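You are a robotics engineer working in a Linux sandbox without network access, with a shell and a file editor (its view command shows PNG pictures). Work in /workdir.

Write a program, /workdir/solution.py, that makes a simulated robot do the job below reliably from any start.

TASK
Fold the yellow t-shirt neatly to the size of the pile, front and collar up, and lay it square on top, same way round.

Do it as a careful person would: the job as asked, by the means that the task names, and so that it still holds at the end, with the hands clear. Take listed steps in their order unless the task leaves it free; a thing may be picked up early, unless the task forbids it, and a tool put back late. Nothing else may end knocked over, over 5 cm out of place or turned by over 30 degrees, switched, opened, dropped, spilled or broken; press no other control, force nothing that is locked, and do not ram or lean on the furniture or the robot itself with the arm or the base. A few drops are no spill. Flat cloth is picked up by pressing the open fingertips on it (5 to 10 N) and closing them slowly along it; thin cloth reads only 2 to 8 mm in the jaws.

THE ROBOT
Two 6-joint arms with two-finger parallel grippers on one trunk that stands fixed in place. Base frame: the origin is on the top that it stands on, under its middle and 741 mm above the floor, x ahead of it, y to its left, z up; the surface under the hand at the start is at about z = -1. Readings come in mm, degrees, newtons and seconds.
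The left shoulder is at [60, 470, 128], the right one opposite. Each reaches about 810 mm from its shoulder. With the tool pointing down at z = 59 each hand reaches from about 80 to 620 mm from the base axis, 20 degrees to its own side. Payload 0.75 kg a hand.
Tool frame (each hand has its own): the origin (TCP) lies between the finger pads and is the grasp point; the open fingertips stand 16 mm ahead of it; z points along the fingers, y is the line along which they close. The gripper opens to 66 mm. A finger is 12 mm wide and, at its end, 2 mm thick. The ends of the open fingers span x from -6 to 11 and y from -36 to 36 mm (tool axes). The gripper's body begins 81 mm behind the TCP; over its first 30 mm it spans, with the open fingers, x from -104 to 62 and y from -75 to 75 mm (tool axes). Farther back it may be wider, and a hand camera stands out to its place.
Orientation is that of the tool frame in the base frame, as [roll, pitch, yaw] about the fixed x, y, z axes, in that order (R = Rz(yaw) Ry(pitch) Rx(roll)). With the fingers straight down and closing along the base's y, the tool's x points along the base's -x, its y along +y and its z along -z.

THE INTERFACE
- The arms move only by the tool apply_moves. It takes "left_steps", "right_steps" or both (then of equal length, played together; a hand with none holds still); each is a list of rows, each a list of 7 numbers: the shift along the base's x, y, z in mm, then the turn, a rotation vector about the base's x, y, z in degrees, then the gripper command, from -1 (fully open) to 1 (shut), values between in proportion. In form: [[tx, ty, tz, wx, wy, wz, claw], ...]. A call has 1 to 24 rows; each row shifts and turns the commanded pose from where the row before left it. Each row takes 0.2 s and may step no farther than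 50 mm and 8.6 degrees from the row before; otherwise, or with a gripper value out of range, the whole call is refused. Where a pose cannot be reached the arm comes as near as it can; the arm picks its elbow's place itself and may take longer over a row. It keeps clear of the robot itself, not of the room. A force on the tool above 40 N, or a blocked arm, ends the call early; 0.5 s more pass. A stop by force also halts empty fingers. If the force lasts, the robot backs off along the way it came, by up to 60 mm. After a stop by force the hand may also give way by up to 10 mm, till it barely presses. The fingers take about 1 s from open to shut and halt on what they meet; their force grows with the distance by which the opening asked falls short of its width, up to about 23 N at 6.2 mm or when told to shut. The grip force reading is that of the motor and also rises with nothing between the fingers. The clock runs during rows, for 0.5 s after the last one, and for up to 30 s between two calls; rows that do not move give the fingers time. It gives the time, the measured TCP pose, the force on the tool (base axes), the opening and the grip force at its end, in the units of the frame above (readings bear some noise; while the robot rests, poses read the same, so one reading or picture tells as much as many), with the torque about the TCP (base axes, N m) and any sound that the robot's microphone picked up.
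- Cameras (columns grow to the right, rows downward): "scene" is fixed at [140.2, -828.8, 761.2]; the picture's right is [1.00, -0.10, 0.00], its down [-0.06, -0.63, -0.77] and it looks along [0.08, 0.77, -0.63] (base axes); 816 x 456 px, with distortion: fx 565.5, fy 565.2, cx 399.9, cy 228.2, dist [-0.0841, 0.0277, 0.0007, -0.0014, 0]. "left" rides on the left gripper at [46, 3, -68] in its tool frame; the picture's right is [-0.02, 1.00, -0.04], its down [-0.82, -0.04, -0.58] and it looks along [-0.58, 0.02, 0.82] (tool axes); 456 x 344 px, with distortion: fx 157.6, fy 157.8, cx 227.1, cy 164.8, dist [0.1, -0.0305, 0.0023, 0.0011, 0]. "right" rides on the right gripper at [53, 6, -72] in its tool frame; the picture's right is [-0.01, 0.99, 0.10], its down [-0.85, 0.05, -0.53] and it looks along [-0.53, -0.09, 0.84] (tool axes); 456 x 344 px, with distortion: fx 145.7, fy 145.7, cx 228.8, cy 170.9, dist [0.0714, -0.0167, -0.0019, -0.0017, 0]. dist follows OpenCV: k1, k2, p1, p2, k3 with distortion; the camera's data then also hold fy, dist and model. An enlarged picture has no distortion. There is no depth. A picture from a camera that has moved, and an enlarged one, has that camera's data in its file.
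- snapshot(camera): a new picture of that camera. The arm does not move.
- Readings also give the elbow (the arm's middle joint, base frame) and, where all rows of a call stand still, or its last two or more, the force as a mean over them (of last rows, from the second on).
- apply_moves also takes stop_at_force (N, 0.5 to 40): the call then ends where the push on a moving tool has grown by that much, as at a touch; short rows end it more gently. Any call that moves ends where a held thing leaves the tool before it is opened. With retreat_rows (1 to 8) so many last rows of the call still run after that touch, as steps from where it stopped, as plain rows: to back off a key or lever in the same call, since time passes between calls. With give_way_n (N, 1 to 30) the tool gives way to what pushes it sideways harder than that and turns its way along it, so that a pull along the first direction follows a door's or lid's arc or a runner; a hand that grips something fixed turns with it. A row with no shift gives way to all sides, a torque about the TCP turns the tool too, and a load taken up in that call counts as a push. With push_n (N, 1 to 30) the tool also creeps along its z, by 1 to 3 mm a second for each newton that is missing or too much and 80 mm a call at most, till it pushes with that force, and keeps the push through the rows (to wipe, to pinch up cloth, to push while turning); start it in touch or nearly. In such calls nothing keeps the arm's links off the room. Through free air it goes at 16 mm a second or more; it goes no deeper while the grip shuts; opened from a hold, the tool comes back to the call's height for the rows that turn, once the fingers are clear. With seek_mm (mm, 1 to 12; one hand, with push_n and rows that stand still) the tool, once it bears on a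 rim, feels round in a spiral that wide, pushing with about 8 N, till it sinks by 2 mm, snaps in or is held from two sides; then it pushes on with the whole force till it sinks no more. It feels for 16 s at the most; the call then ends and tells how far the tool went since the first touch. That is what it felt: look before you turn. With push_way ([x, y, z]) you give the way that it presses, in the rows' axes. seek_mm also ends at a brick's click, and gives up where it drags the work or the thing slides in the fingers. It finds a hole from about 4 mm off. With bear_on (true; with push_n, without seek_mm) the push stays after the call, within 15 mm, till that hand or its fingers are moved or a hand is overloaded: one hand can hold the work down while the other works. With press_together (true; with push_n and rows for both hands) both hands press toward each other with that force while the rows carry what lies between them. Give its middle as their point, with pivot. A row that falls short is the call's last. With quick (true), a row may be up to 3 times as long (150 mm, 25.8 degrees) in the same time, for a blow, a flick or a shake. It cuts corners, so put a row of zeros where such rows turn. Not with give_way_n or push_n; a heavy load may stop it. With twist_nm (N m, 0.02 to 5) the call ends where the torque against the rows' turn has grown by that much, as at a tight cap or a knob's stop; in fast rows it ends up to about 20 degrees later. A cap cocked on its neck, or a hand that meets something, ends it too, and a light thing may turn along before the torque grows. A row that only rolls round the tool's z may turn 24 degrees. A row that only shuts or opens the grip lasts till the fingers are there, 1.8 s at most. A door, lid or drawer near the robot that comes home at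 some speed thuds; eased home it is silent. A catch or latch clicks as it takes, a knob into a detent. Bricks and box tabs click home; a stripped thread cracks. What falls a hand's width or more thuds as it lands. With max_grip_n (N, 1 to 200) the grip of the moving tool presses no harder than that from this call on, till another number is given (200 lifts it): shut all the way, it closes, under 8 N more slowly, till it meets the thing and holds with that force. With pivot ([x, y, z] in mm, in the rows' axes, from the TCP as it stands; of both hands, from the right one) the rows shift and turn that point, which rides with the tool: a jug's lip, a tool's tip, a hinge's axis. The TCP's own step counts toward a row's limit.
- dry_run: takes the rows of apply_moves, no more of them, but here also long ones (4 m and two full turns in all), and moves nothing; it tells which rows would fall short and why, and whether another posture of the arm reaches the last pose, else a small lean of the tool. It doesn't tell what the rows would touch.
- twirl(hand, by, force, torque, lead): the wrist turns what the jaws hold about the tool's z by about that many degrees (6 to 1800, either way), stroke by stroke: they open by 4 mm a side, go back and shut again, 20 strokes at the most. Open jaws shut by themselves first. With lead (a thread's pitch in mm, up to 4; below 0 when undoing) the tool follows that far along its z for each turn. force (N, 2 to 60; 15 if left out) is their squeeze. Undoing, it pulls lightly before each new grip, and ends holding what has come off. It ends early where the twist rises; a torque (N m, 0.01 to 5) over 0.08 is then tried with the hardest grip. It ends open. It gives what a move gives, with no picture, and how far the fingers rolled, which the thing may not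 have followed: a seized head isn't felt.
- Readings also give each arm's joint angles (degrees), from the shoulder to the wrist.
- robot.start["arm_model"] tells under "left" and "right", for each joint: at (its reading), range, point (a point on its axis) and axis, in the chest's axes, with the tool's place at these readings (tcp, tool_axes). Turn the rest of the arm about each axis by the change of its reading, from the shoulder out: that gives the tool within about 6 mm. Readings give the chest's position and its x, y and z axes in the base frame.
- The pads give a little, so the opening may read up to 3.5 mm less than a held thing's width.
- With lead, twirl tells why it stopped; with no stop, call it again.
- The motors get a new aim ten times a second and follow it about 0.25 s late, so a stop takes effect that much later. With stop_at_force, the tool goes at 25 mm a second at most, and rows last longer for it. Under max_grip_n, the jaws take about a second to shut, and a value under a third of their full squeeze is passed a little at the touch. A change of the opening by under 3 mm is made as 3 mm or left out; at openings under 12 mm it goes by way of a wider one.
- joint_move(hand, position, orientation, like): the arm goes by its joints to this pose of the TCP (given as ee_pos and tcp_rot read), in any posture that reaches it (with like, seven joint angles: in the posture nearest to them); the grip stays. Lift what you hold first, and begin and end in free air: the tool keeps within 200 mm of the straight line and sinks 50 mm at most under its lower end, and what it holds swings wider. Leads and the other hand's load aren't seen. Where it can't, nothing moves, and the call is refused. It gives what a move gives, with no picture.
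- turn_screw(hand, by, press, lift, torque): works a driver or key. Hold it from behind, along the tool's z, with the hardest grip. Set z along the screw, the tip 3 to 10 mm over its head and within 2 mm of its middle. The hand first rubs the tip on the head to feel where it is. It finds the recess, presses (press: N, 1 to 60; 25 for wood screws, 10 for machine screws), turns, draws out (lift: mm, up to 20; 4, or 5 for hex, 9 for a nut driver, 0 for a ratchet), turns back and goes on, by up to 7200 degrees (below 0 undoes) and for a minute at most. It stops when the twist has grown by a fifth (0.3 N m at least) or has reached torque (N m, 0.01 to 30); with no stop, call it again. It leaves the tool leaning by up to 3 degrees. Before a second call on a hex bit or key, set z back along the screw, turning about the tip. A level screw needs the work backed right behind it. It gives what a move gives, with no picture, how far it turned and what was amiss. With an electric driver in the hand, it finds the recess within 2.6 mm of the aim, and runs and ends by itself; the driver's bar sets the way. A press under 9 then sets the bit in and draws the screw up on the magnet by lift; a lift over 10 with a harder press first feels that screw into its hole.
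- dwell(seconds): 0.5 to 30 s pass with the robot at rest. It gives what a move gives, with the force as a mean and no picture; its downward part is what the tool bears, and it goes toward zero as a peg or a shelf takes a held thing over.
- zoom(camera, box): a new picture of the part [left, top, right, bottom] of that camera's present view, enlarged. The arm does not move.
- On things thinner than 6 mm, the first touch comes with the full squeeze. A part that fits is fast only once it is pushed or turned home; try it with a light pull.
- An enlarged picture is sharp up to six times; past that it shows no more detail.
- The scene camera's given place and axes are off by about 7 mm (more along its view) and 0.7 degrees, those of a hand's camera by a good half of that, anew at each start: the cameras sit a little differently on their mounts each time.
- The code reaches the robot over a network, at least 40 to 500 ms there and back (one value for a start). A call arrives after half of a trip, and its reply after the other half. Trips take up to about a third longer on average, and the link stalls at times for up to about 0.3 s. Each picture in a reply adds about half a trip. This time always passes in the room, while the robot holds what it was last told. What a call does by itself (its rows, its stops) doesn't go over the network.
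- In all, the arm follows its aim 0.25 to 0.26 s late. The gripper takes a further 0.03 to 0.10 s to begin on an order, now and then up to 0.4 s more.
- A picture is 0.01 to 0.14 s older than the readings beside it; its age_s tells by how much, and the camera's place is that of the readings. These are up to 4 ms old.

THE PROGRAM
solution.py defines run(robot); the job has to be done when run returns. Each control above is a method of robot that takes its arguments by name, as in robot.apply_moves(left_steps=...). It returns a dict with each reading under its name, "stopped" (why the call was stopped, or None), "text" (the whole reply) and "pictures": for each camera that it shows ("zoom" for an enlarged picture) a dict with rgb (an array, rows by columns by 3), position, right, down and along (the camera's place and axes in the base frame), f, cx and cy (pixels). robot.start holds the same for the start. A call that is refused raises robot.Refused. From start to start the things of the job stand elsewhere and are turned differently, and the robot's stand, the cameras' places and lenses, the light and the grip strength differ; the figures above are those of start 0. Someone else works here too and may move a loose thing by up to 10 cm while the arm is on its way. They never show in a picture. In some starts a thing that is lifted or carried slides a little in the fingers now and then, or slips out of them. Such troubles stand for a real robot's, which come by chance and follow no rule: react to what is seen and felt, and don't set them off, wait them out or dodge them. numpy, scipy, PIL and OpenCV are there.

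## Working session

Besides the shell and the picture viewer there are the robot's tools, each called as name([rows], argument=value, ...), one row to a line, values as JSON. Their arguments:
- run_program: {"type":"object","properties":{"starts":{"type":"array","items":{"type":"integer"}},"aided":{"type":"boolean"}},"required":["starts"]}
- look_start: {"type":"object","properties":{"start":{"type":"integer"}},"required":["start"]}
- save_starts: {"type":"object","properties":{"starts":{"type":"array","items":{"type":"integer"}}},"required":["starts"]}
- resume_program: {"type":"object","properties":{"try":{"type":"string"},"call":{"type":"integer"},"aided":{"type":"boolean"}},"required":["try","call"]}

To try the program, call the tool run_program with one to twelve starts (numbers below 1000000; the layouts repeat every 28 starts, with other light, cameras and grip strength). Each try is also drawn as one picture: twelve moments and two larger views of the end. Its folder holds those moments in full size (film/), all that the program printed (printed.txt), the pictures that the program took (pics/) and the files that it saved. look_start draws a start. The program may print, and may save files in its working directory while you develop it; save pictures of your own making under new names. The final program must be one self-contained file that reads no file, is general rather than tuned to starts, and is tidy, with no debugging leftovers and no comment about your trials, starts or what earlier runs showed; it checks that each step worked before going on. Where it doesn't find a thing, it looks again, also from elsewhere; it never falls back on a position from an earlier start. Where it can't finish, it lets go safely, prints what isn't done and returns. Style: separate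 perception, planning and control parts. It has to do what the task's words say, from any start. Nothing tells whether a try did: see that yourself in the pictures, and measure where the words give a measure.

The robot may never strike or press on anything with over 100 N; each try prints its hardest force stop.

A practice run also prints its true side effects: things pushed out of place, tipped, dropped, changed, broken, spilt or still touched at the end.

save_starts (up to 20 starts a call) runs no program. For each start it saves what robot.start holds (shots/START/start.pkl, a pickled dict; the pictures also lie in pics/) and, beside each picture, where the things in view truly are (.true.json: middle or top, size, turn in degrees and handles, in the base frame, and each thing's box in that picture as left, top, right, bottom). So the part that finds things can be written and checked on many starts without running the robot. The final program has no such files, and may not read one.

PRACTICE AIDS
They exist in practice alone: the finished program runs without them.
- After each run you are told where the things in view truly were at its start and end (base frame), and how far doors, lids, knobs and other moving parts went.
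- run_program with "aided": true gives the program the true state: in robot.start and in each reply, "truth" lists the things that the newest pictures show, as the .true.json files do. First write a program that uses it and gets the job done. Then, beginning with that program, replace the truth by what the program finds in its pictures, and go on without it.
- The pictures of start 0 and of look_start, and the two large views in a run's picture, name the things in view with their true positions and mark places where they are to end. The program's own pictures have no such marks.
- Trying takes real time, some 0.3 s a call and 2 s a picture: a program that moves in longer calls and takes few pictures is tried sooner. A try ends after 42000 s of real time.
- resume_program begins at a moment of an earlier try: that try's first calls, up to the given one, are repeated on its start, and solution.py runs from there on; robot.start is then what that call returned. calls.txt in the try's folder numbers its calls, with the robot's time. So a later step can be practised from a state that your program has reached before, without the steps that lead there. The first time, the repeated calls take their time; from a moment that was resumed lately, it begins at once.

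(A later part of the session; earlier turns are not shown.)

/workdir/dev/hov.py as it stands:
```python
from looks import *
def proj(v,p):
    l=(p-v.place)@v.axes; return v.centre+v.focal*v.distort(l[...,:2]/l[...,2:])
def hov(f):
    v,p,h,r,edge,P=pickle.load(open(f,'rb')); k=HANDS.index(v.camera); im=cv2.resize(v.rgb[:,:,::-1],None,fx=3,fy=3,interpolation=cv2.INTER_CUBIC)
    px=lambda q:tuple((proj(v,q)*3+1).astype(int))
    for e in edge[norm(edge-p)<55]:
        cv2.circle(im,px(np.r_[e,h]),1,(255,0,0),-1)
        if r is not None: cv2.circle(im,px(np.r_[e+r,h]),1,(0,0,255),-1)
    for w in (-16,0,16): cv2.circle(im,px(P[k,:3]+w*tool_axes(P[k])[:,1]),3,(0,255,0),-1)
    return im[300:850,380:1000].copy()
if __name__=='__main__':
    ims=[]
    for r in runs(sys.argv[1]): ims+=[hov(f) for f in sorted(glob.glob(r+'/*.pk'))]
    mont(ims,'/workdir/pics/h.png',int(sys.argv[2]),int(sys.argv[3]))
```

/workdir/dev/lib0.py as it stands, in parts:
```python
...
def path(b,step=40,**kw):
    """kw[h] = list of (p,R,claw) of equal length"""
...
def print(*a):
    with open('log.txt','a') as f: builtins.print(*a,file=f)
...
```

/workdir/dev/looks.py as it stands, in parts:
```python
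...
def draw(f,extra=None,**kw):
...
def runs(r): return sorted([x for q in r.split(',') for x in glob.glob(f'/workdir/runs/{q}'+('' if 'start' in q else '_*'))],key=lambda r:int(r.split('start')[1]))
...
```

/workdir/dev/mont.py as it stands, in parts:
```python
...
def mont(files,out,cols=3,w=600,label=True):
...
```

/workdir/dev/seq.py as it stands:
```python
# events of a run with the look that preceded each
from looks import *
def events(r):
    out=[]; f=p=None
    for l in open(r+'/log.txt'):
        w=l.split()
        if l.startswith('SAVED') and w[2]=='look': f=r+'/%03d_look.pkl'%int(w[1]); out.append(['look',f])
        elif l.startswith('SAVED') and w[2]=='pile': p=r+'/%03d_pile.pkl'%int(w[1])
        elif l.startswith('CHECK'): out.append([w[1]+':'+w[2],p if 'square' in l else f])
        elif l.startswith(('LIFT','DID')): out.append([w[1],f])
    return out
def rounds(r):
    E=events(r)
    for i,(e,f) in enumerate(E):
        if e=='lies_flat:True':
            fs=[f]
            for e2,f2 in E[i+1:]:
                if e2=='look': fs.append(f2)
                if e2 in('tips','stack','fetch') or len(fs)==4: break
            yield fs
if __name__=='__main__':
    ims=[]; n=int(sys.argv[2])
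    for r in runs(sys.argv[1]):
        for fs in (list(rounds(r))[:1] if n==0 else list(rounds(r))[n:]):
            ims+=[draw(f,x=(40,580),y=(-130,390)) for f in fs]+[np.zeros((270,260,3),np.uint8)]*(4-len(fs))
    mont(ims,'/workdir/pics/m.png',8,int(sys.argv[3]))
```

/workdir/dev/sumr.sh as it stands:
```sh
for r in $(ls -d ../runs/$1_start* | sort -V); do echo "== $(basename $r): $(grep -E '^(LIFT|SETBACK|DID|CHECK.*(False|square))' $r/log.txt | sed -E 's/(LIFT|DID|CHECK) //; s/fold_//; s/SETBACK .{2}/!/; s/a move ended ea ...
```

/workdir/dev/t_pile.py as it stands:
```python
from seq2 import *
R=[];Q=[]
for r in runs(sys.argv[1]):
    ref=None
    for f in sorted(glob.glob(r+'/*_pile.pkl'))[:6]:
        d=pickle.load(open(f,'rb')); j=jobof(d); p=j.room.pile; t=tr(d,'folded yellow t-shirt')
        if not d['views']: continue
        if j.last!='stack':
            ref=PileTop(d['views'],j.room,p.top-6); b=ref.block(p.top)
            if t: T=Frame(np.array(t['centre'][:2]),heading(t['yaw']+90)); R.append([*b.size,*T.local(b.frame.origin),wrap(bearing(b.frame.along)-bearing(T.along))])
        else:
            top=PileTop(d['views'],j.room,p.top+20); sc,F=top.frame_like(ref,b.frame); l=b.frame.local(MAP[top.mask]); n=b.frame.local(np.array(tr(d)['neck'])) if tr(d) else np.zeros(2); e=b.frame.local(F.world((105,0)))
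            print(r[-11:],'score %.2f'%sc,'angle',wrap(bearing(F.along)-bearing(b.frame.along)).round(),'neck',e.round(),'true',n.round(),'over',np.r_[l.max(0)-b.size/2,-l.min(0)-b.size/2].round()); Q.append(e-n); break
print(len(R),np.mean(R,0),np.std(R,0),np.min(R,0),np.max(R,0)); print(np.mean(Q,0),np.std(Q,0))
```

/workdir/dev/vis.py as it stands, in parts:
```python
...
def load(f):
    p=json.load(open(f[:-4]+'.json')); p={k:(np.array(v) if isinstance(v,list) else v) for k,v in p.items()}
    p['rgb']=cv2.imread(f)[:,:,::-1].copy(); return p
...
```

run_program(starts=[80,81,82,83,84,85,86,87,88,89,90,91], aided=true)

```text
start 80: the program ran to its end; ended at 790 s after 542 calls; force stops 0; side effects: none; picture: runs/026_start80/film.png
truly, at the start (base frame, mm): yellow t-shirt middle [189.0, 131.0, 25.0], its own corners (two of the hem, then the upper outer ends) [[204.0, 120.0, 0.0], [188.0, 184.0, 0.0], [177.0, 225.0, 4.0], [232.0, 42.0, 0.0]], the middle of its top edge [221.0, 241.0, 1.0], 24% lying open; price sign middle [537.0, -270.0, 51.0], turned -61.0 degrees; folded yellow t-shirt middle [260.0, -196.0, 51.0], turned -75.0 degrees; folded yellow t-shirt middle [272.0, -190.0, 30.0], turned -74.0 degrees; folded yellow t-shirt middle [265.0, -186.0, 9.0], turned -77.0 degrees; picnic flask middle [296.0, -847.0, 85.0], turned -86.0 degrees; paper plates box middle [610.0, -816.0, 159.0], turned -78.0 degrees
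truly, at the end (base frame, mm): yellow t-shirt middle [423.0, 50.0, 18.0], its own corners (two of the hem, then the upper outer ends) [[522.0, 235.0, 13.0], [332.0, 88.0, 9.0], [369.0, 9.0, 19.0], [327.0, 39.0, 7.0]], the middle of its top edge [327.0, -2.0, 23.0], 31% lying open; folded yellow t-shirt middle [260.0, -196.0, 51.0], turned -75.0 degrees; folded yellow t-shirt middle [272.0, -190.0, 30.0], turned -74.0 degrees; folded yellow t-shirt middle [265.0, -186.0, 9.0], turned -77.0 degrees
Not done: the t-shirt does not lie neatly folded on the pile, since it would not come to lie as it should.

start 81: the program ran to its end; ended at 425 s after 267 calls; force stops 0; side effects: none; picture: runs/026_start81/film.png
truly, at the start (base frame, mm): yellow t-shirt middle [129.0, 127.0, 17.0], its own corners (two of the hem, then the upper outer ends) [[147.0, 120.0, -7.0], [114.0, 178.0, -7.0], [92.0, 214.0, -3.0], [194.0, 52.0, -8.0]], the middle of its top edge [130.0, 242.0, -7.0], 24% lying open; folded yellow t-shirt middle [232.0, -228.0, 43.0], turned -80.0 degrees; price sign middle [573.0, -244.0, 43.0], turned -127.0 degrees; folded yellow t-shirt middle [244.0, -223.0, 22.0], turned -79.0 degrees; folded yellow t-shirt middle [238.0, -221.0, 1.0], turned -81.0 degrees; picnic flask middle [352.0, -843.0, 77.0], turned -85.0 degrees; paper plates box middle [665.0, -803.0, 151.0], turned -76.0 degrees; picnic beaker middle [258.0, -852.0, 33.0], turned -85.0 degrees
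truly, at the end (base frame, mm): yellow t-shirt middle [224.0, -237.0, 72.0], its own corners (two of the hem, then the upper outer ends) [[270.0, -198.0, 66.0], [291.0, -261.0, 70.0], [270.0, -201.0, 89.0], [274.0, -285.0, 72.0]], the middle of its top edge [342.0, -209.0, 55.0], 26% lying open; folded yellow t-shirt middle [235.0, -235.0, 43.0], turned -79.0 degrees; folded yellow t-shirt middle [245.0, -225.0, 22.0], turned -78.0 degrees; folded yellow t-shirt middle [239.0, -223.0, 1.0], turned -81.0 degrees
The t-shirt is folded and lies on the pile.

start 82: the program ran to its end; ended at 439 s after 230 calls; force stops 0; side effects: none; picture: runs/026_start82/film.png
truly, at the start (base frame, mm): yellow t-shirt middle [177.0, 155.0, 23.0], its own corners (two of the hem, then the upper outer ends) [[196.0, 155.0, -1.0], [145.0, 198.0, -1.0], [112.0, 225.0, 3.0], [263.0, 108.0, -2.0]], the middle of its top edge [138.0, 264.0, -1.0], 24% lying open; folded yellow t-shirt middle [249.0, -216.0, 49.0], turned -99.0 degrees; folded yellow t-shirt middle [258.0, -224.0, 28.0], turned -98.0 degrees; folded yellow t-shirt middle [252.0, -216.0, 7.0], turned -101.0 degrees; price sign middle [546.0, -304.0, 49.0], turned -56.0 degrees
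truly, at the end (base frame, mm): yellow t-shirt middle [237.0, -212.0, 79.0], its own corners (two of the hem, then the upper outer ends) [[338.0, -167.0, 69.0], [277.0, -246.0, 90.0], [315.0, -202.0, 85.0], [272.0, -251.0, 87.0]], the middle of its top edge [353.0, -214.0, 62.0], 26% lying open; folded yellow t-shirt middle [249.0, -216.0, 49.0], turned -99.0 degrees; folded yellow t-shirt middle [258.0, -224.0, 28.0], turned -98.0 degrees; folded yellow t-shirt middle [252.0, -216.0, 7.0], turned -101.0 degrees
The t-shirt is folded and lies on the pile.

start 83: the program ran to its end; ended at 343 s after 231 calls; force stops 0; side effects: none; picture: runs/026_start83/film.png
truly, at the start (base frame, mm): yellow t-shirt middle [171.0, 41.0, 20.0], its own corners (two of the hem, then the upper outer ends) [[185.0, 28.0, -5.0], [177.0, 94.0, -5.0], [172.0, 136.0, -1.0], [201.0, -53.0, -5.0]], the middle of its top edge [218.0, 146.0, -5.0], 24% lying open; price sign middle [477.0, -281.0, 45.0], turned -62.0 degrees; paper plates box middle [512.0, -852.0, 154.0], turned -83.0 degrees; folded yellow t-shirt middle [128.0, -203.0, 46.0], turned -104.0 degrees; folded yellow t-shirt middle [136.0, -213.0, 25.0], turned -103.0 degrees; folded yellow t-shirt middle [131.0, -205.0, 4.0], turned -106.0 degrees
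truly, at the end (base frame, mm): yellow t-shirt middle [106.0, -205.0, 72.0], its own corners (two of the hem, then the upper outer ends) [[165.0, -182.0, 67.0], [148.0, -260.0, 72.0], [174.0, -198.0, 72.0], [157.0, -252.0, 73.0]], the middle of its top edge [223.0, -232.0, 58.0], 28% lying open; folded yellow t-shirt middle [128.0, -203.0, 46.0], turned -104.0 degrees; price sign middle [477.0, -281.0, 45.0], turned -62.0 degrees; folded yellow t-shirt middle [136.0, -213.0, 25.0], turned -103.0 degrees
The t-shirt is folded and lies on the pile.

start 84: the program ran to its end; ended at 811 s after 492 calls; force stops 0; side effects: none; picture: runs/026_start84/film.png
truly, at the start (base frame, mm): yellow t-shirt middle [142.0, 112.0, 24.0], its own corners (two of the hem, then the upper outer ends) [[161.0, 114.0, 0.0], [106.0, 152.0, 0.0], [71.0, 175.0, 4.0], [233.0, 74.0, 0.0]], the middle of its top edge [93.0, 217.0, 0.0], 24% lying open; price sign middle [512.0, -276.0, 50.0], turned -145.0 degrees; picnic flask middle [317.0, -833.0, 85.0], turned -84.0 degrees; paper plates box middle [629.0, -790.0, 159.0], turned -76.0 degrees; folded yellow t-shirt middle [99.0, -229.0, 51.0], turned -104.0 degrees; folded yellow t-shirt middle [107.0, -234.0, 30.0], turned -103.0 degrees; folded yellow t-shirt middle [102.0, -226.0, 9.0], turned -105.0 degrees; picnic beaker middle [223.0, -842.0, 40.0], turned -84.0 degrees
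truly, at the end (base frame, mm): yellow t-shirt middle [74.0, -223.0, 77.0], its own corners (two of the hem, then the upper outer ends) [[186.0, -212.0, 65.0], [143.0, -318.0, 66.0], [108.0, -190.0, 90.0], [109.0, -261.0, 75.0]], the middle of its top edge [182.0, -253.0, 67.0], 27% lying open; folded yellow t-shirt middle [99.0, -229.0, 51.0], turned -104.0 degrees; folded yellow t-shirt middle [107.0, -234.0, 30.0], turned -103.0 degrees
The t-shirt is folded and lies on the pile.

start 85: the program ran to its end; ended at 794 s after 506 calls; force stops 0; side effects: none; picture: runs/026_start85/film.png
truly, at the start (base frame, mm): yellow t-shirt middle [246.0, 58.0, 20.0], its own corners (two of the hem, then the upper outer ends) [[258.0, 44.0, -4.0], [254.0, 110.0, -4.0], [250.0, 152.0, 0.0], [272.0, -38.0, -5.0]], the middle of its top edge [297.0, 161.0, -4.0], 24% lying open; folded yellow t-shirt middle [247.0, -297.0, 46.0], turned -100.0 degrees; folded yellow t-shirt middle [257.0, -304.0, 25.0], turned -99.0 degrees; folded yellow t-shirt middle [251.0, -300.0, 4.0], turned -101.0 degrees; price sign middle [544.0, -377.0, 46.0], turned -97.0 degrees
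truly, at the end (base frame, mm): yellow t-shirt middle [412.0, 57.0, 0.0], its own corners (two of the hem, then the upper outer ends) [[200.0, 210.0, 1.0], [217.0, -106.0, -4.0], [533.0, -153.0, 26.0], [510.0, 302.0, 15.0]], the middle of its top edge [424.0, 54.0, 0.0], 74% lying open; folded yellow t-shirt middle [247.0, -297.0, 46.0], turned -100.0 degrees; folded yellow t-shirt middle [257.0, -304.0, 25.0], turned -99.0 degrees; folded yellow t-shirt middle [251.0, -300.0, 4.0], turned -101.0 degrees; price sign middle [544.0, -377.0, 46.0], turned -97.0 degrees
Trying again, since a move ended early: the robot is in its own way.
Not done: the t-shirt does not lie neatly folded on the pile, since it would not come to lie as it should.

start 86: the program ran to its end; ended at 767 s after 438 calls; force stops 0; side effects: none; picture: runs/026_start86/film.png
truly, at the start (base frame, mm): yellow t-shirt middle [176.0, 89.0, 18.0], its own corners (two of the hem, then the upper outer ends) [[194.0, 85.0, -6.0], [154.0, 138.0, -6.0], [129.0, 172.0, -2.0], [249.0, 23.0, -6.0]], the middle of its top edge [164.0, 204.0, -6.0], 24% lying open; price sign middle [435.0, -389.0, 44.0], turned -61.0 degrees; folded yellow t-shirt middle [157.0, -200.0, 45.0], turned -69.0 degrees; folded yellow t-shirt middle [167.0, -202.0, 24.0], turned -68.0 degrees; paper plates box middle [506.0, -855.0, 153.0], turned -85.0 degrees; folded yellow t-shirt middle [160.0, -197.0, 3.0], turned -71.0 degrees; picnic flask middle [191.0, -849.0, 79.0], turned -93.0 degrees
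truly, at the end (base frame, mm): yellow t-shirt middle [141.0, -207.0, 72.0], its own corners (two of the hem, then the upper outer ends) [[174.0, -142.0, 70.0], [204.0, -264.0, 66.0], [182.0, -173.0, 71.0], [202.0, -226.0, 61.0]], the middle of its top edge [255.0, -164.0, 57.0], 29% lying open; price sign middle [435.0, -389.0, 44.0], turned -61.0 degrees; folded yellow t-shirt middle [156.0, -200.0, 45.0], turned -70.0 degrees; folded yellow t-shirt middle [167.0, -202.0, 24.0], turned -68.0 degrees
The t-shirt is folded and lies on the pile.

start 87: the program ran to its end; ended at 462 s after 263 calls; force stops 0; side effects: none; picture: runs/026_start87/film.png
truly, at the start (base frame, mm): yellow t-shirt middle [155.0, 106.0, 16.0], its own corners (two of the hem, then the upper outer ends) [[174.0, 102.0, -9.0], [131.0, 154.0, -8.0], [104.0, 186.0, -4.0], [232.0, 44.0, -9.0]], the middle of its top edge [137.0, 220.0, -8.0], 24% lying open; price sign middle [438.0, -257.0, 42.0], turned -131.0 degrees; folded yellow t-shirt middle [192.0, -200.0, 42.0], turned -56.0 degrees; paper plates box middle [583.0, -788.0, 150.0], turned -81.0 degrees; folded yellow t-shirt middle [201.0, -200.0, 21.0], turned -55.0 degrees; folded yellow t-shirt middle [193.0, -199.0, 0.0], turned -58.0 degrees
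truly, at the end (base frame, mm): yellow t-shirt middle [184.0, -224.0, 67.0], its own corners (two of the hem, then the upper outer ends) [[239.0, -127.0, 59.0], [277.0, -252.0, 58.0], [284.0, -266.0, 71.0], [248.0, -226.0, 68.0]], the middle of its top edge [277.0, -153.0, 54.0], 30% lying open; folded yellow t-shirt middle [193.0, -213.0, 42.0], turned -58.0 degrees; price sign middle [438.0, -257.0, 42.0], turned -131.0 degrees; folded yellow t-shirt middle [201.0, -202.0, 21.0], turned -56.0 degrees
The t-shirt is folded and lies on the pile.

start 88: the program ran to its end; ended at 918 s after 539 calls; force stops 0; side effects: none; picture: runs/026_start88/film.png
truly, at the start (base frame, mm): yellow t-shirt middle [239.0, 80.0, 17.0], its own corners (two of the hem, then the upper outer ends) [[253.0, 68.0, -8.0], [241.0, 134.0, -8.0], [233.0, 175.0, -4.0], [275.0, -12.0, -8.0]], the middle of its top edge [279.0, 188.0, -8.0], 24% lying open; folded yellow t-shirt middle [203.0, -224.0, 43.0], turned -76.0 degrees; folded yellow t-shirt middle [213.0, -226.0, 22.0], turned -75.0 degrees; folded yellow t-shirt middle [207.0, -220.0, 1.0], turned -78.0 degrees
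truly, at the end (base frame, mm): yellow t-shirt middle [397.0, 127.0, -3.0], its own corners (two of the hem, then the upper outer ends) [[202.0, 274.0, -8.0], [201.0, -20.0, 2.0], [467.0, -111.0, 10.0], [540.0, 337.0, 12.0]], the middle of its top edge [397.0, 135.0, -3.0], 71% lying open; folded yellow t-shirt middle [203.0, -227.0, 43.0], turned -77.0 degrees; folded yellow t-shirt middle [214.0, -227.0, 22.0], turned -75.0 degrees; price sign middle [497.0, -449.0, 42.0], turned -106.0 degrees; folded yellow t-shirt middle [207.0, -221.0, 1.0], turned -78.0 degrees
Not done: the t-shirt does not lie neatly folded on the pile, since it would not come to lie as it should.

start 89: the program ran to its end; ended at 428 s after 239 calls; force stops 0; side effects: none; picture: runs/026_start89/film.png
truly, at the start (base frame, mm): yellow t-shirt middle [143.0, 124.0, 20.0], its own corners (two of the hem, then the upper outer ends) [[161.0, 119.0, -5.0], [122.0, 173.0, -5.0], [97.0, 207.0, -1.0], [215.0, 56.0, -5.0]], the middle of its top edge [132.0, 238.0, -4.0], 24% lying open; price sign middle [402.0, -281.0, 46.0], turned -89.0 degrees; folded yellow t-shirt middle [158.0, -221.0, 46.0], turned -82.0 degrees; folded yellow t-shirt middle [170.0, -216.0, 25.0], turned -81.0 degrees; paper plates box middle [503.0, -834.0, 154.0], turned -83.0 degrees; folded yellow t-shirt middle [164.0, -212.0, 4.0], turned -84.0 degrees; picnic flask middle [188.0, -839.0, 80.0], turned -91.0 degrees
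truly, at the end (base frame, mm): yellow t-shirt middle [141.0, -223.0, 76.0], its own corners (two of the hem, then the upper outer ends) [[202.0, -160.0, 78.0], [177.0, -252.0, 75.0], [195.0, -209.0, 85.0], [200.0, -242.0, 68.0]], the middle of its top edge [257.0, -218.0, 60.0], 26% lying open; price sign middle [402.0, -281.0, 46.0], turned -89.0 degrees; folded yellow t-shirt middle [158.0, -221.0, 46.0], turned -82.0 degrees; folded yellow t-shirt middle [170.0, -216.0, 25.0], turned -81.0 degrees
The t-shirt is folded and lies on the pile.

start 90: the program ran to its end; ended at 660 s after 409 calls; force stops 0; side effects: none; picture: runs/026_start90/film.png
truly, at the start (base frame, mm): yellow t-shirt middle [73.0, 190.0, 22.0], its own corners (two of the hem, then the upper outer ends) [[92.0, 187.0, -3.0], [45.0, 235.0, -3.0], [15.0, 264.0, 1.0], [155.0, 135.0, -3.0]], the middle of its top edge [44.0, 301.0, -2.0], 24% lying open; price sign middle [486.0, -265.0, 48.0], turned -36.0 degrees; folded yellow t-shirt middle [185.0, -263.0, 48.0], turned -89.0 degrees; folded yellow t-shirt middle [196.0, -268.0, 27.0], turned -88.0 degrees; picnic flask middle [319.0, -789.0, 82.0], turned -83.0 degrees; folded yellow t-shirt middle [189.0, -264.0, 6.0], turned -90.0 degrees; paper plates box middle [631.0, -742.0, 156.0], turned -75.0 degrees; picnic beaker middle [225.0, -800.0, 37.0], turned -83.0 degrees
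truly, at the end (base frame, mm): yellow t-shirt middle [187.0, -270.0, 71.0], its own corners (two of the hem, then the upper outer ends) [[231.0, -181.0, 68.0], [225.0, -351.0, 71.0], [236.0, -241.0, 68.0], [286.0, -170.0, 22.0]], the middle of its top edge [304.0, -326.0, 44.0], 32% lying open; folded yellow t-shirt middle [185.0, -267.0, 48.0], turned -91.0 degrees; folded yellow t-shirt middle [196.0, -270.0, 27.0], turned -88.0 degrees; folded yellow t-shirt middle [190.0, -266.0, 6.0], turned -91.0 degrees; price sign middle [486.0, -265.0, 48.0], turned -36.0 degrees
Trying again, since the hands cannot get at the shirt there.
Trying again, since the hands cannot get at the shirt there.
Trying again, since the hands cannot get at the shirt there.
Trying again, since the fingers did not catch the cloth.
Trying again, since the fingers did not catch the cloth.
Trying again, since the fingers did not catch the cloth.
Trying again, since the fingers did not catch the cloth.
Not done: the t-shirt does not lie neatly folded on the pile, since the fingers did not catch the cloth.

start 91: the program ran to its end; ended at 532 s after 371 calls; force stops 0; side effects: none; picture: runs/026_start91/film.png
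truly, at the start (base frame, mm): yellow t-shirt middle [204.0, 181.0, 22.0], its own corners (two of the hem, then the upper outer ends) [[223.0, 180.0, -2.0], [173.0, 225.0, -2.0], [141.0, 252.0, 2.0], [289.0, 131.0, -3.0]], the middle of its top edge [169.0, 290.0, -2.0], 24% lying open; price sign middle [485.0, -336.0, 48.0], turned -102.0 degrees; paper plates box middle [516.0, -834.0, 156.0], turned -88.0 degrees; folded yellow t-shirt middle [121.0, -223.0, 48.0], turned -127.0 degrees; folded yellow t-shirt middle [126.0, -226.0, 27.0], turned -125.0 degrees; picnic flask middle [202.0, -809.0, 82.0], turned -96.0 degrees; folded yellow t-shirt middle [124.0, -219.0, 6.0], turned -128.0 degrees
truly, at the end (base frame, mm): yellow t-shirt middle [112.0, -224.0, 75.0], its own corners (two of the hem, then the upper outer ends) [[226.0, -236.0, 60.0], [124.0, -290.0, 72.0], [185.0, -232.0, 75.0], [116.0, -279.0, 72.0]], the middle of its top edge [195.0, -312.0, 61.0], 29% lying open; price sign middle [485.0, -336.0, 48.0], turned -102.0 degrees; folded yellow t-shirt middle [117.0, -230.0, 48.0], turned -131.0 degrees; folded yellow t-shirt middle [125.0, -228.0, 27.0], turned -126.0 degrees
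Trying again, since a move ended early: the robot is in its own way.
The t-shirt is folded and lies on the pile.
```

```bash
cd /workdir/dev; sh sumr.sh 026 | cut -c1-420; python seq2.py 026 200
```

```text
== 026_start80: tips hem lies_flat-NO sleeves hem lies_flat-NO sleeves hem sides half stack lies_square-NO take_off_pile tips sleeves sleeves ends sleeves hem sides half stack lies_square-NO take_off_pile tips !it would not come to lie as it should',) 
== 026_start81: tips hem lies_flat-NO sleeves hem lies_flat-NO sleeves hem sides half stack OK 
== 026_start82: tips hem lies_flat-NO sleeves hem sides half stack OK 
== 026_start83: tips hem lies_flat-NO sleeves hem sides half stack OK 
== 026_start84: tips sleeves hem sides half stack lies_square-NO take_off_pile tips sleeves ends sleeves ends hem lies_flat-NO sleeves hem sides half stack OK 
== 026_start85: tips hem lies_flat-NO sleeves hem lies_flat-NO sleeves hem sides !the robot is in its own way',) half tips sleeves sleeves sleeves sleeves sleeves sleeves hem lies_flat-NO sleeves ends sleeves hem lies_flat-NO sleeves !it would not come to lie as it should',) 
== 026_start86: tips sleeves hem sides half stack lies_square-NO take_off_pile tips sleeves ends sleeves hem sides half stack OK 
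== 026_start87: tips sleeves hem lies_flat-NO sleeves hem sides half stack OK 
== 026_start88: tips hem lies_flat-NO sleeves hem lies_flat-NO sleeves hem sides half stack lies_square-NO take_off_pile tips sleeves ends hem sides half is_parcel-NO fetch tips sleeves ends ends !it would not come to lie as it should',) 
== 026_start89: tips ends sleeves hem sides half stack OK 
== 026_start90: tips sleeves hem sides half stack lies_square-NO None !the hands cannot get at the shirt there',) lies_square-NO None !the hands cannot get at the shirt there',) None !the hands cannot get at the shirt there',) !the fingers did not catch the cloth',) fetch !the fingers did not catch the cloth',) fetch !the fingers did not catch the cloth',) fetch !the fingers did not catch the cloth',) fetch !the fing
== 026_start91: tips sleeves hem sides !the robot is in its own way',) half tips ends sleeves hem sides half stack OK 
start80 [443. 174.] 0.90 [139, 162, 172] [218. 177.] 0.92 [164, 171, 170] over [ 6. -1. 11. 12.] neck [105. -26.]
start80 [435. 171.] 0.90 [137, 155, 168] [230. 175.] 0.92 [167, 169, 170] over [ 7. -1. 16. 12.] neck [104. -12.]
start81 [439. 170.] 0.86 [122, 150, 168] [212. 172.] 0.91 [157, 168, 164] over [ 7.  2.  8. -3.] neck [100.  -1.]
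start82 [438. 176.] 0.88 [138, 157, 172] [218. 178.] 0.90 [158, 170, 176] over [ 5.  8.  9. -7.] neck [105.  19.]
start83 [437. 177.] 0.86 [129, 156, 171] [220. 179.] 0.88 [157, 168, 176] over [-1. -5. 18. 12.] neck [93. -9.]
start84 [444. 180.] 0.89 [143, 170, 177] [213. 183.] 0.90 [166, 180, 178] over [-4. 13. 12. 13.] neck [104.   1.]
start84 [435. 175.] 0.88 [126, 161, 172] [225. 178.] 0.88 [166, 174, 153] over [-8. -0. 16. 11.] neck [90. -3.]
start85 [439. 192.] 0.87 [139, 175, 187]
start86 [433. 176.] 0.90 [146, 160, 174] [223. 180.] 0.89 [161, 178, 166] over [12.  8. 17. 19.] neck [106.  -3.]
start86 [436. 177.] 0.88 [142, 161, 175] [213. 179.] 0.91 [164, 176, 172] over [ 2.  8. 16. 15.] neck [97. -3.]
start87 [438. 201.] 0.90 [166, 188, 194] [220. 196.] 0.90 [186, 191, 177] over [-3.  6. 12. 15.] neck [103.  -2.]
start88 [427. 169.] 0.87 [130, 150, 163] [209. 173.] 0.90 [159, 165, 168] over [ 6. -6.  5. 13.] neck [ 97. -22.]
start88 [430. 181.] 0.91 [140, 174, 176] [222. 207.] 0.83 [178, 190, 175]
start89 [443. 186.] 0.87 [139, 175, 183] [208. 194.] 0.90 [179, 190, 182] over [-4. 13.  9.  9.] neck [92. -9.]
start90 [420. 167.] 0.87 [129, 148, 164] [214. 172.] 0.90 [154, 168, 164] over [13. 28.  6. 27.] neck [113. -62.]
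start91 [444. 184.] 0.88 [140, 166, 182]
start91 [435. 176.] 0.90 [138, 162, 174] [207. 180.] 0.92 [164, 176, 172] over [10. -2.  3. 14.] neck [111. -11.]
```

View /workdir/pics/m.png

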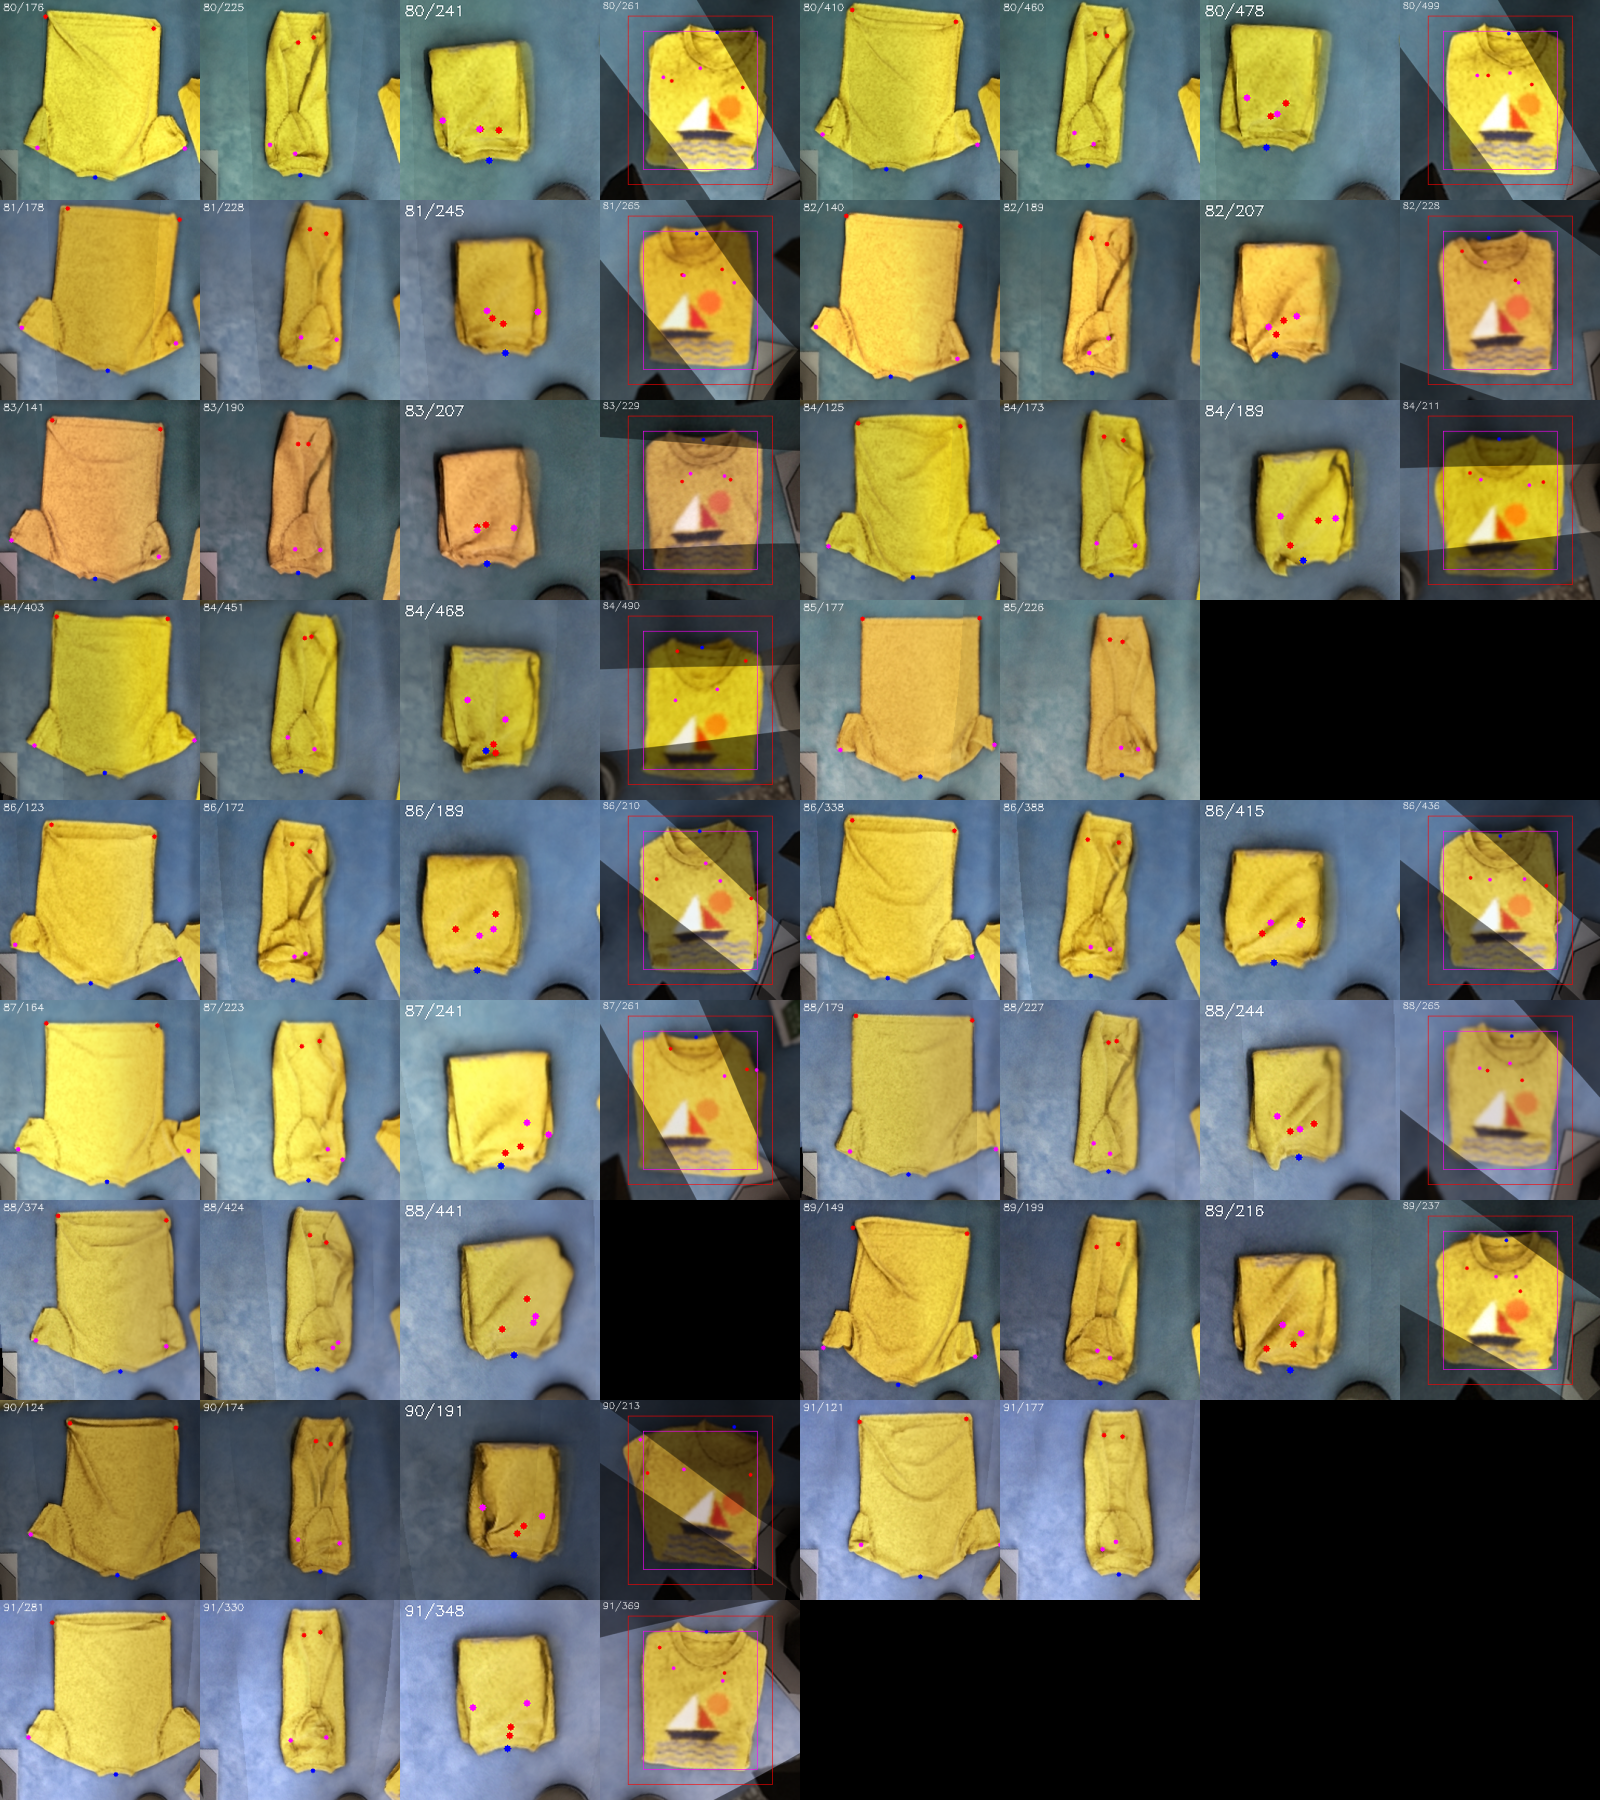

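```bash
cd /workdir/dev; sed -i 's/\[:6\]:/:/; s/; break$//' t_pile.py; python t_pile.py 026; for s in 85 91; do grep -B9 "own way" ../runs/026_start$s/log.txt | cut -c1-260; done
cat > t_mv.py <<'E'
from seq2 import *
for r in runs(sys.argv[1]):
    last=None
    for f in sorted(glob.glob(r+'/*.pkl')):
        d=pickle.load(open(f,'rb')); T=[t for t in d['truth'] if t['name'].startswith('folded')]
        if not T: continue
        t=max(T,key=lambda t:t['centre'][2]); p=np.r_[t['centre'],t['yaw']]
        if last is not None and abs(p-last).max()>1.5: print(r[-7:],lf,os.path.basename(f),d['state']['last'],p-last)
        last=p; lf=os.path.basename(f)
E
python t_mv.py 026
```

```text
026_start80 score 0.94 angle -5.0 neck [119. -32.] true [105. -26.] over [ 6. -1. 11. 12.]
026_start80 score 0.98 angle -2.0 neck [118. -24.] true [104. -12.] over [ 7. -1. 16. 12.]
026_start81 score 0.96 angle -4.0 neck [115.  -0.] true [100.  -1.] over [ 7.  2.  8. -3.]
026_start82 score 0.97 angle 3.0 neck [117.   6.] true [105.  19.] over [ 5.  8.  9. -7.]
026_start83 score 0.97 angle 0.0 neck [117.  -8.] true [93. -9.] over [-1. -5. 18. 12.]
026_start84 score 0.96 angle -1.0 neck [107.  -4.] true [104.   1.] over [-4. 13. 12. 13.]
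026_start84 score 0.97 angle -4.0 neck [ 90. -10.] true [90. -3.] over [-8. -0. 16. 11.]
026_start86 score 0.97 angle 4.0 neck [117.   0.] true [106.  -3.] over [12.  8. 17. 19.]
026_start86 score 0.97 angle -1.0 neck [113. -10.] true [97. -3.] over [ 2.  8. 16. 15.]
026_start87 score 0.97 angle -2.0 neck [117.   4.] true [103.  -2.] over [-3.  6. 12. 15.]
026_start88 score 0.99 angle -9.0 neck [117. -37.] true [ 97. -22.] over [ 6. -6.  5. 13.]
026_start89 score 0.96 angle -4.0 neck [107.  -9.] true [92. -9.] over [-4. 13.  9.  9.]
026_start90 score 0.98 angle -13.0 neck [118. -60.] true [113. -62.] over [13. 28.  6. 27.]
026_start90 score 0.98 angle -14.0 neck [117. -62.] true [113. -62.] over [13. 28.  6. 27.]
026_start90 score 0.98 angle -13.0 neck [118. -60.] true [113. -62.] over [13. 28.  6. 27.]
026_start90 score 0.98 angle -13.0 neck [118. -60.] true [113. -62.] over [13. 28.  6. 27.]
026_start90 score 0.98 angle -13.0 neck [118. -60.] true [113. -62.] over [13. 28.  6. 27.]
026_start90 score 0.98 angle -13.0 neck [118. -60.] true [113. -62.] over [13. 28.  6. 27.]
026_start90 score 0.98 angle -13.0 neck [118. -60.] true [113. -62.] over [13. 28.  6. 27.]
026_start90 score 0.98 angle -13.0 neck [118. -60.] true [113. -62.] over [14. 28.  6. 27.]
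026_start90 score 0.98 angle -13.0 neck [118. -60.] true [113. -62.] over [13. 28.  6. 27.]
026_start91 score 0.97 angle -4.0 neck [124. -13.] true [111. -11.] over [10. -2.  3. 14.]
28 [222.9 187.7   3.2   0.4   0.8] [2.4 2.5 4.5 2.2 1. ] [219.2 184.8  -3.8  -3.5  -1.5] [230.5 196.1   9.8   5.6   2.9]
[ 9.9 -1.7] [6.  5.6]
  #231 [5] t340 press/move/follow 1 l [519 132  19   1 -23 -88] err [0.5 1.6 3.1] F [0.6, -0.2, 1.7] op 40.0
  #231 [5] t340 press/move/follow 1 r [519  34  19   2  37  87] err [-4.8  0.3 -3.9] F [-7.2, -5.4, 1.0] op 40.0
  #232 [12] t341 press/move/follow 1 l [519 131  11   1 -23 -88] err [1.5 2.5 3.3] F [0.5, -0.3, 0.9] op 40.0
  #232 [12] t341 press/move/follow 1 r [522  34  16   2  37  87] err [-4.5  0.5 -2.9] F [-6.9, -6.0, 0.7] op 40.0
  #233 [42] t344 pinch/pinch/press 8 l [519 131  11   1 -23 -88] err [ 0.9 -5.  -7.3] F [3.0, -1.8, 7.8] op 4.0
  #233 [42] t344 pinch/pinch/press 8 r [522  34  16   2  37  87] err [ -0.1   5.6 -11.7] F [3.0, 1.4, 9.3] op 3.1
  #234 [87] t350 carry/move/follow 21 l [124 122  22  19 -26 -88] err [ 2.5 -0.8  4.8] F [0.0, -0.5, 2.2] op 3.7
  #234 [87] t350 carry/move/follow 21 r [128  29  23  10  33  86] err [ 7.1 -0.4  0. ] F [0.5, 0.0, 1.4] op 2.8
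   !! None ["right hand out of reach, approached as far as the arm can: row 21 (row 21: the arm would meet the robot's body; short by 3.0 mm and 0.0 degrees)"]
SETBACK ('a move ended early: the robot is in its own way',)
  #182 [6] t255 press/move/follow 1 l [533 147  20   1 -17 -86] err [-0.   0.7  1. ] F [1.0, -0.7, 1.2] op 40.0
  #182 [6] t255 press/move/follow 1 r [534  49  20   5  43  84] err [-1.1 -1.2 -2.2] F [-3.3, -3.0, 1.2] op 40.0
  #183 [9] t256 press/move/follow 1 l [533 147  13   1 -17 -86] err [0.4 1.1 3.4] F [0.6, -0.5, 1.5] op 40.0
  #183 [9] t256 press/move/follow 1 r [534  50  15   5  43  84] err [-1.5 -1.9 -4.5] F [-7.1, -6.1, 2.4] op 40.0
  #184 [35] t258 pinch/pinch/press 8 l [533 147  13   1 -17 -86] err [  0.6  -3.  -10.6] F [-1.6, -0.4, 5.8] op 3.0
  #184 [35] t258 pinch/pinch/press 8 r [534  50  15   5  43  84] err [-2.9  6.4 -9. ] F [-5.9, -3.9, 7.4] op 1.4
  #185 [100] t264 carry/move/follow 21 l [132 131  20  29 -28 -86] err [2.4 0.7 3.1] F [1.2, -0.2, 2.3] op 3.0
  #185 [100] t264 carry/move/follow 21 r [138  38  24  16  28  82] err [6.4 1.  0.3] F [-0.1, -0.4, 1.3] op 1.3
   !! None ["right hand out of reach, approached as far as the arm can: row 21 (row 21: the arm would meet the robot's body; short by 4.0 mm and 0.0 degrees)"]
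SETBACK ('a move ended early: the robot is in its own way',)
start81 140_look.pkl 159_look.pkl sleeves [ 2. -6.  0.  0.]
start87 164_look.pkl 223_look.pkl sides [  1. -13.   0.  -2.]
start88 179_look.pkl 227_look.pkl sides [ 0. -2.  0. -1.]
start90 124_look.pkl 174_look.pkl sides [ 0. -4.  0. -2.]
start91 121_look.pkl 177_look.pkl sides [-4. -7.  0. -4.]
```

```bash
cd /workdir/dev; sed -n '/#176 /,/#197 /p' ../runs/026_start87/log.txt | cut -c1-150; grep ROOM ../runs/026_start87/log.txt;  sed -n '/#133 /,/#150 /p' ../runs/026_start91/log.txt | cut -c1-150; grep ROOM ../runs/026_start91/log.txt; python - <<'E'
from hov import *
fs=[f for s,a,b in((87,176,197),(91,133,150),(90,136,146),(81,141,146),(88,190,200)) for f in sorted(glob.glob('../runs/026_start%d/*right.pk'%s)) if a<int(os.path.basename(f)[:3])<b]; print(fs)
mont([hov(f) for f in fs]+[draw('../runs/026_start%d/%d_look.pkl'%x,x=(0,560),y=(-250,310)) for x in((87,164),(91,121),(90,124),(81,140),(88,179))],'/workdir/pics/h.png',6,280)
E
```

```text
  #176 [1] t303 take/travel/follow 2 l [270 450 360  16   0 -45] err [-2.4  1.2  4.2] F [-0.4, -0.9, 1.3] op 65.8
  #177 [1] t305 approach/travel/follow 5 r [168 -49 100   0   0   3] err [ 1.9 -1.5 -6.8] F [1.3, 5.3, 0.1] op 31.8
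  #178 [1] t306 approach/move/follow 2 r [168 -49  40   0   0   3] err [-0.7 -1.1  6.7] F [0.0, 1.3, 1.2] op 31.8
SHIFT right [167.7 -49.4] [2 0]
  #180 [3] t308 press/move/follow 1 r [169 -53   8   0   0   3] err [-2.6 -0.9  7.5] F [0.2, 0.9, 1.4] op 31.8
  #181 [10] t310 press/move/follow 1 r [170 -52  -3   0   0   3] err [-2.7 -0.1  7.8] F [-0.7, 0.8, 2.9] op 31.7
  #182 [28] t313 pinch/pinch/press 7 r [170 -52  -3   0   0   3] err [-1.9  1.9 -4.2] F [-0.3, -1.5, 11.4] op 0.0
  #183 [10] t314 pinch/move/follow 1 r [170 -52   3   0   0   3] err [-2.8 -3.3 -9.9] F [-0.2, 0.6, 1.4] op 0.0
  #184 [23] t315 pinch/let_go/grip 1 r [170 -52   3   0   0   3] err [-3.  -3.9 -9.8] F [-0.2, 0.0, 1.1] op 42.1
  #185 [16] t317 withdraw/move/follow 2 r [170 -52  93   0   0   3] err [ -3.5  -4.7 -16.1] F [0.0, -1.4, -1.8] op 42.8
  #186 [1] t318 approach/travel/follow 2 r [168 -49 100   0   0   3] err [  0.3  -5.9 -15.3] F [-0.7, -0.2, -2.4] op 31.8
  #187 [1] t319 approach/move/follow 2 r [168 -49  40   0   0   3] err [1.8 1.9 6.7] F [1.3, 0.7, 2.2] op 31.8
SHIFT right [167.7 -49.4] [2 2]
  #189 [1] t321 press/move/follow 1 r [169 -51   8   0   0   3] err [0.5 2.2 6.8] F [-0.4, 1.2, 1.2] op 31.8
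  #190 [3] t322 press/move/follow 1 r [168 -52  -3   0   0   3] err [0.4 1.7 6.2] F [0.8, 1.1, 1.5] op 31.8
  #191 [108] t329 pinch/pinch/press 7 r [168 -52  -3   0   0   3] err [ 0.4  3.8 -4.6] F [-0.4, -1.0, 8.3] op 3.5
  #192 [45] t332 carry/move/follow 8 r [160 116   5   5   2   3] err [ 3.6 -3.9 -6.2] F [-1.4, -7.8, 1.4] op 1.3
  #193 [15] t333 trim/move/follow 1 r [157 120  10   5   3   3] err [ 4.8 -3.  -9.9] F [-0.5, -7.6, -1.0] op 1.3
  #194 [15] t334 fold_over/smooth_off/grip 1 r [157 120  10   5   3   3] err [ 3.3 -1.6 -9.7] F [0.5, -1.5, 0.8] op 16.3
  #195 [21] t337 smooth_off/move/follow 7 r [157 134  80   7  11   3] err [ -2.   -1.9 -25. ] F [-0.9, 0.0, -2.2] op 16.3
  #196 [3] t340 take/travel/follow 8 r [ 270 -450  360   16    0   45] err [-1.8  5.4 -0.7] F [-1.7, 0.9, -4.3] op 16.3
  #197 [1] t342 approach/travel/follow 5 l [496 279 100   0   0 -24] err [-6.6  6.5 -6.7] F [-5.4, 1.9, -0.6] op 31.8
ROOM Block(frame=Frame(origin=array([ 189.5, -198.6]), along=array([0.8, 0.6])), size=array([224.4, 188.3]), top=np.float64(41.24948440578953)) -10.007713729790026 Frame(origin=array([618.3,   0. ]), along=array([1., 0.])) Frame(origin=array([520., 140.]), along=array([-1. ,  0.1]))
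  #133 [1] t192 approach/travel/follow 5 r [ 209 -129  107   -1    0    4] err [ 4.4 -5.5 -4.2] F [1.5, 3.8, -0.5] op 31.7
  #134 [1] t193 approach/move/follow 2 r [ 209 -129   47   -1    0    4] err [ 1.  -0.3  6.9] F [1.2, 0.0, 1.1] op 31.7
SHIFT right [ 209.2 -128.8] [ 4 -4]
  #136 [1] t195 press/move/follow 1 r [ 212 -136   15   -1    0    4] err [-1.5  1.   7.3] F [-0.4, 0.3, 0.6] op 31.7
  #137 [3] t196 press/move/follow 1 r [ 213 -137    4   -2   -2    5] err [-1.3  1.9  8.5] F [0.3, 0.9, 6.6] op 31.4
  #138 [17] t198 pinch/pinch/press 7 r [ 213 -137    4   -2   -2    5] err [-1.4  1.1  0.2] F [-0.2, 0.1, 1.6] op 0.0
  #139 [4] t199 pinch/move/follow 1 r [ 213 -137   14   -2   -2    5] err [-4.7 -5.6 -6.4] F [-0.1, 0.5, -3.1] op 0.0
  #140 [12] t200 pinch/let_go/grip 1 r [ 213 -137   14   -2   -2    5] err [-4.  -5.2 -4.9] F [0.1, -0.5, -1.7] op 42.4
  #141 [8] t201 withdraw/move/follow 3 r [ 214 -135  104   -2   -2    5] err [-2.6  0.2 -7.6] F [-0.5, 0.5, -1.9] op 42.4
  #142 [1] t202 approach/travel/follow 2 r [ 209 -129  107   -1    0    4] err [ 2.1  1.8 -2.7] F [1.6, 2.6, 0.0] op 32.3
  #143 [1] t203 approach/move/follow 2 r [ 209 -129   47   -1    0    4] err [-0.4  1.9  5.8] F [-0.6, 0.5, 1.5] op 32.3
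SHIFT right [ 209.2 -128.8] [ 4 -6]
  #145 [1] t204 press/move/follow 1 r [ 212 -138   15   -1    0    4] err [-3.5  0.7  8. ] F [-0.2, 0.3, 0.8] op 32.3
  #146 [3] t205 press/move/follow 1 r [ 214 -138    3   -3   -3    5] err [-5.4 -3.5  2.8] F [-2.0, -2.0, 0.4] op 32.3
  #147 [26] t208 pinch/pinch/press 7 r [ 214 -138    3   -3   -3    5] err [-2.7  3.  -4.8] F [-0.6, -0.9, 6.2] op 1.9
  #148 [39] t212 carry/move/follow 14 r [190 128  10   8   6   4] err [ 2.1 -4.7 -5.9] F [0.0, -2.4, 3.7] op 1.8
  #149 [12] t213 trim/move/follow 1 r [188 131  15   8   7   4] err [ 2.4 -4.5 -7.6] F [0.3, 0.6, 1.5] op 1.8
  #150 [11] t214 fold_over/smooth_off/grip 1 r [188 131  15   8   7   4] err [  1.   -5.6 -12. ] F [-0.8, -2.8, 1.7] op 15.7
ROOM Block(frame=Frame(origin=array([ 121.1, -223.8]), along=array([ 0.8, -0.6])), size=array([220.1, 185.7]), top=np.float64(53.78985919152154)) -3.268951430752878 Frame(origin=array([666.,   0.]), along=array([ 1. , -0.1])) Frame(origin=array([550., 100.]), along=array([-1., -0.]))
['../runs/026_start87/179_hover_right.pk', '../runs/026_start87/188_hover_right.pk', '../runs/026_start91/135_hover_right.pk', '../runs/026_start91/144_hover_right.pk', '../runs/026_start81/144_hover_right.pk']
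```

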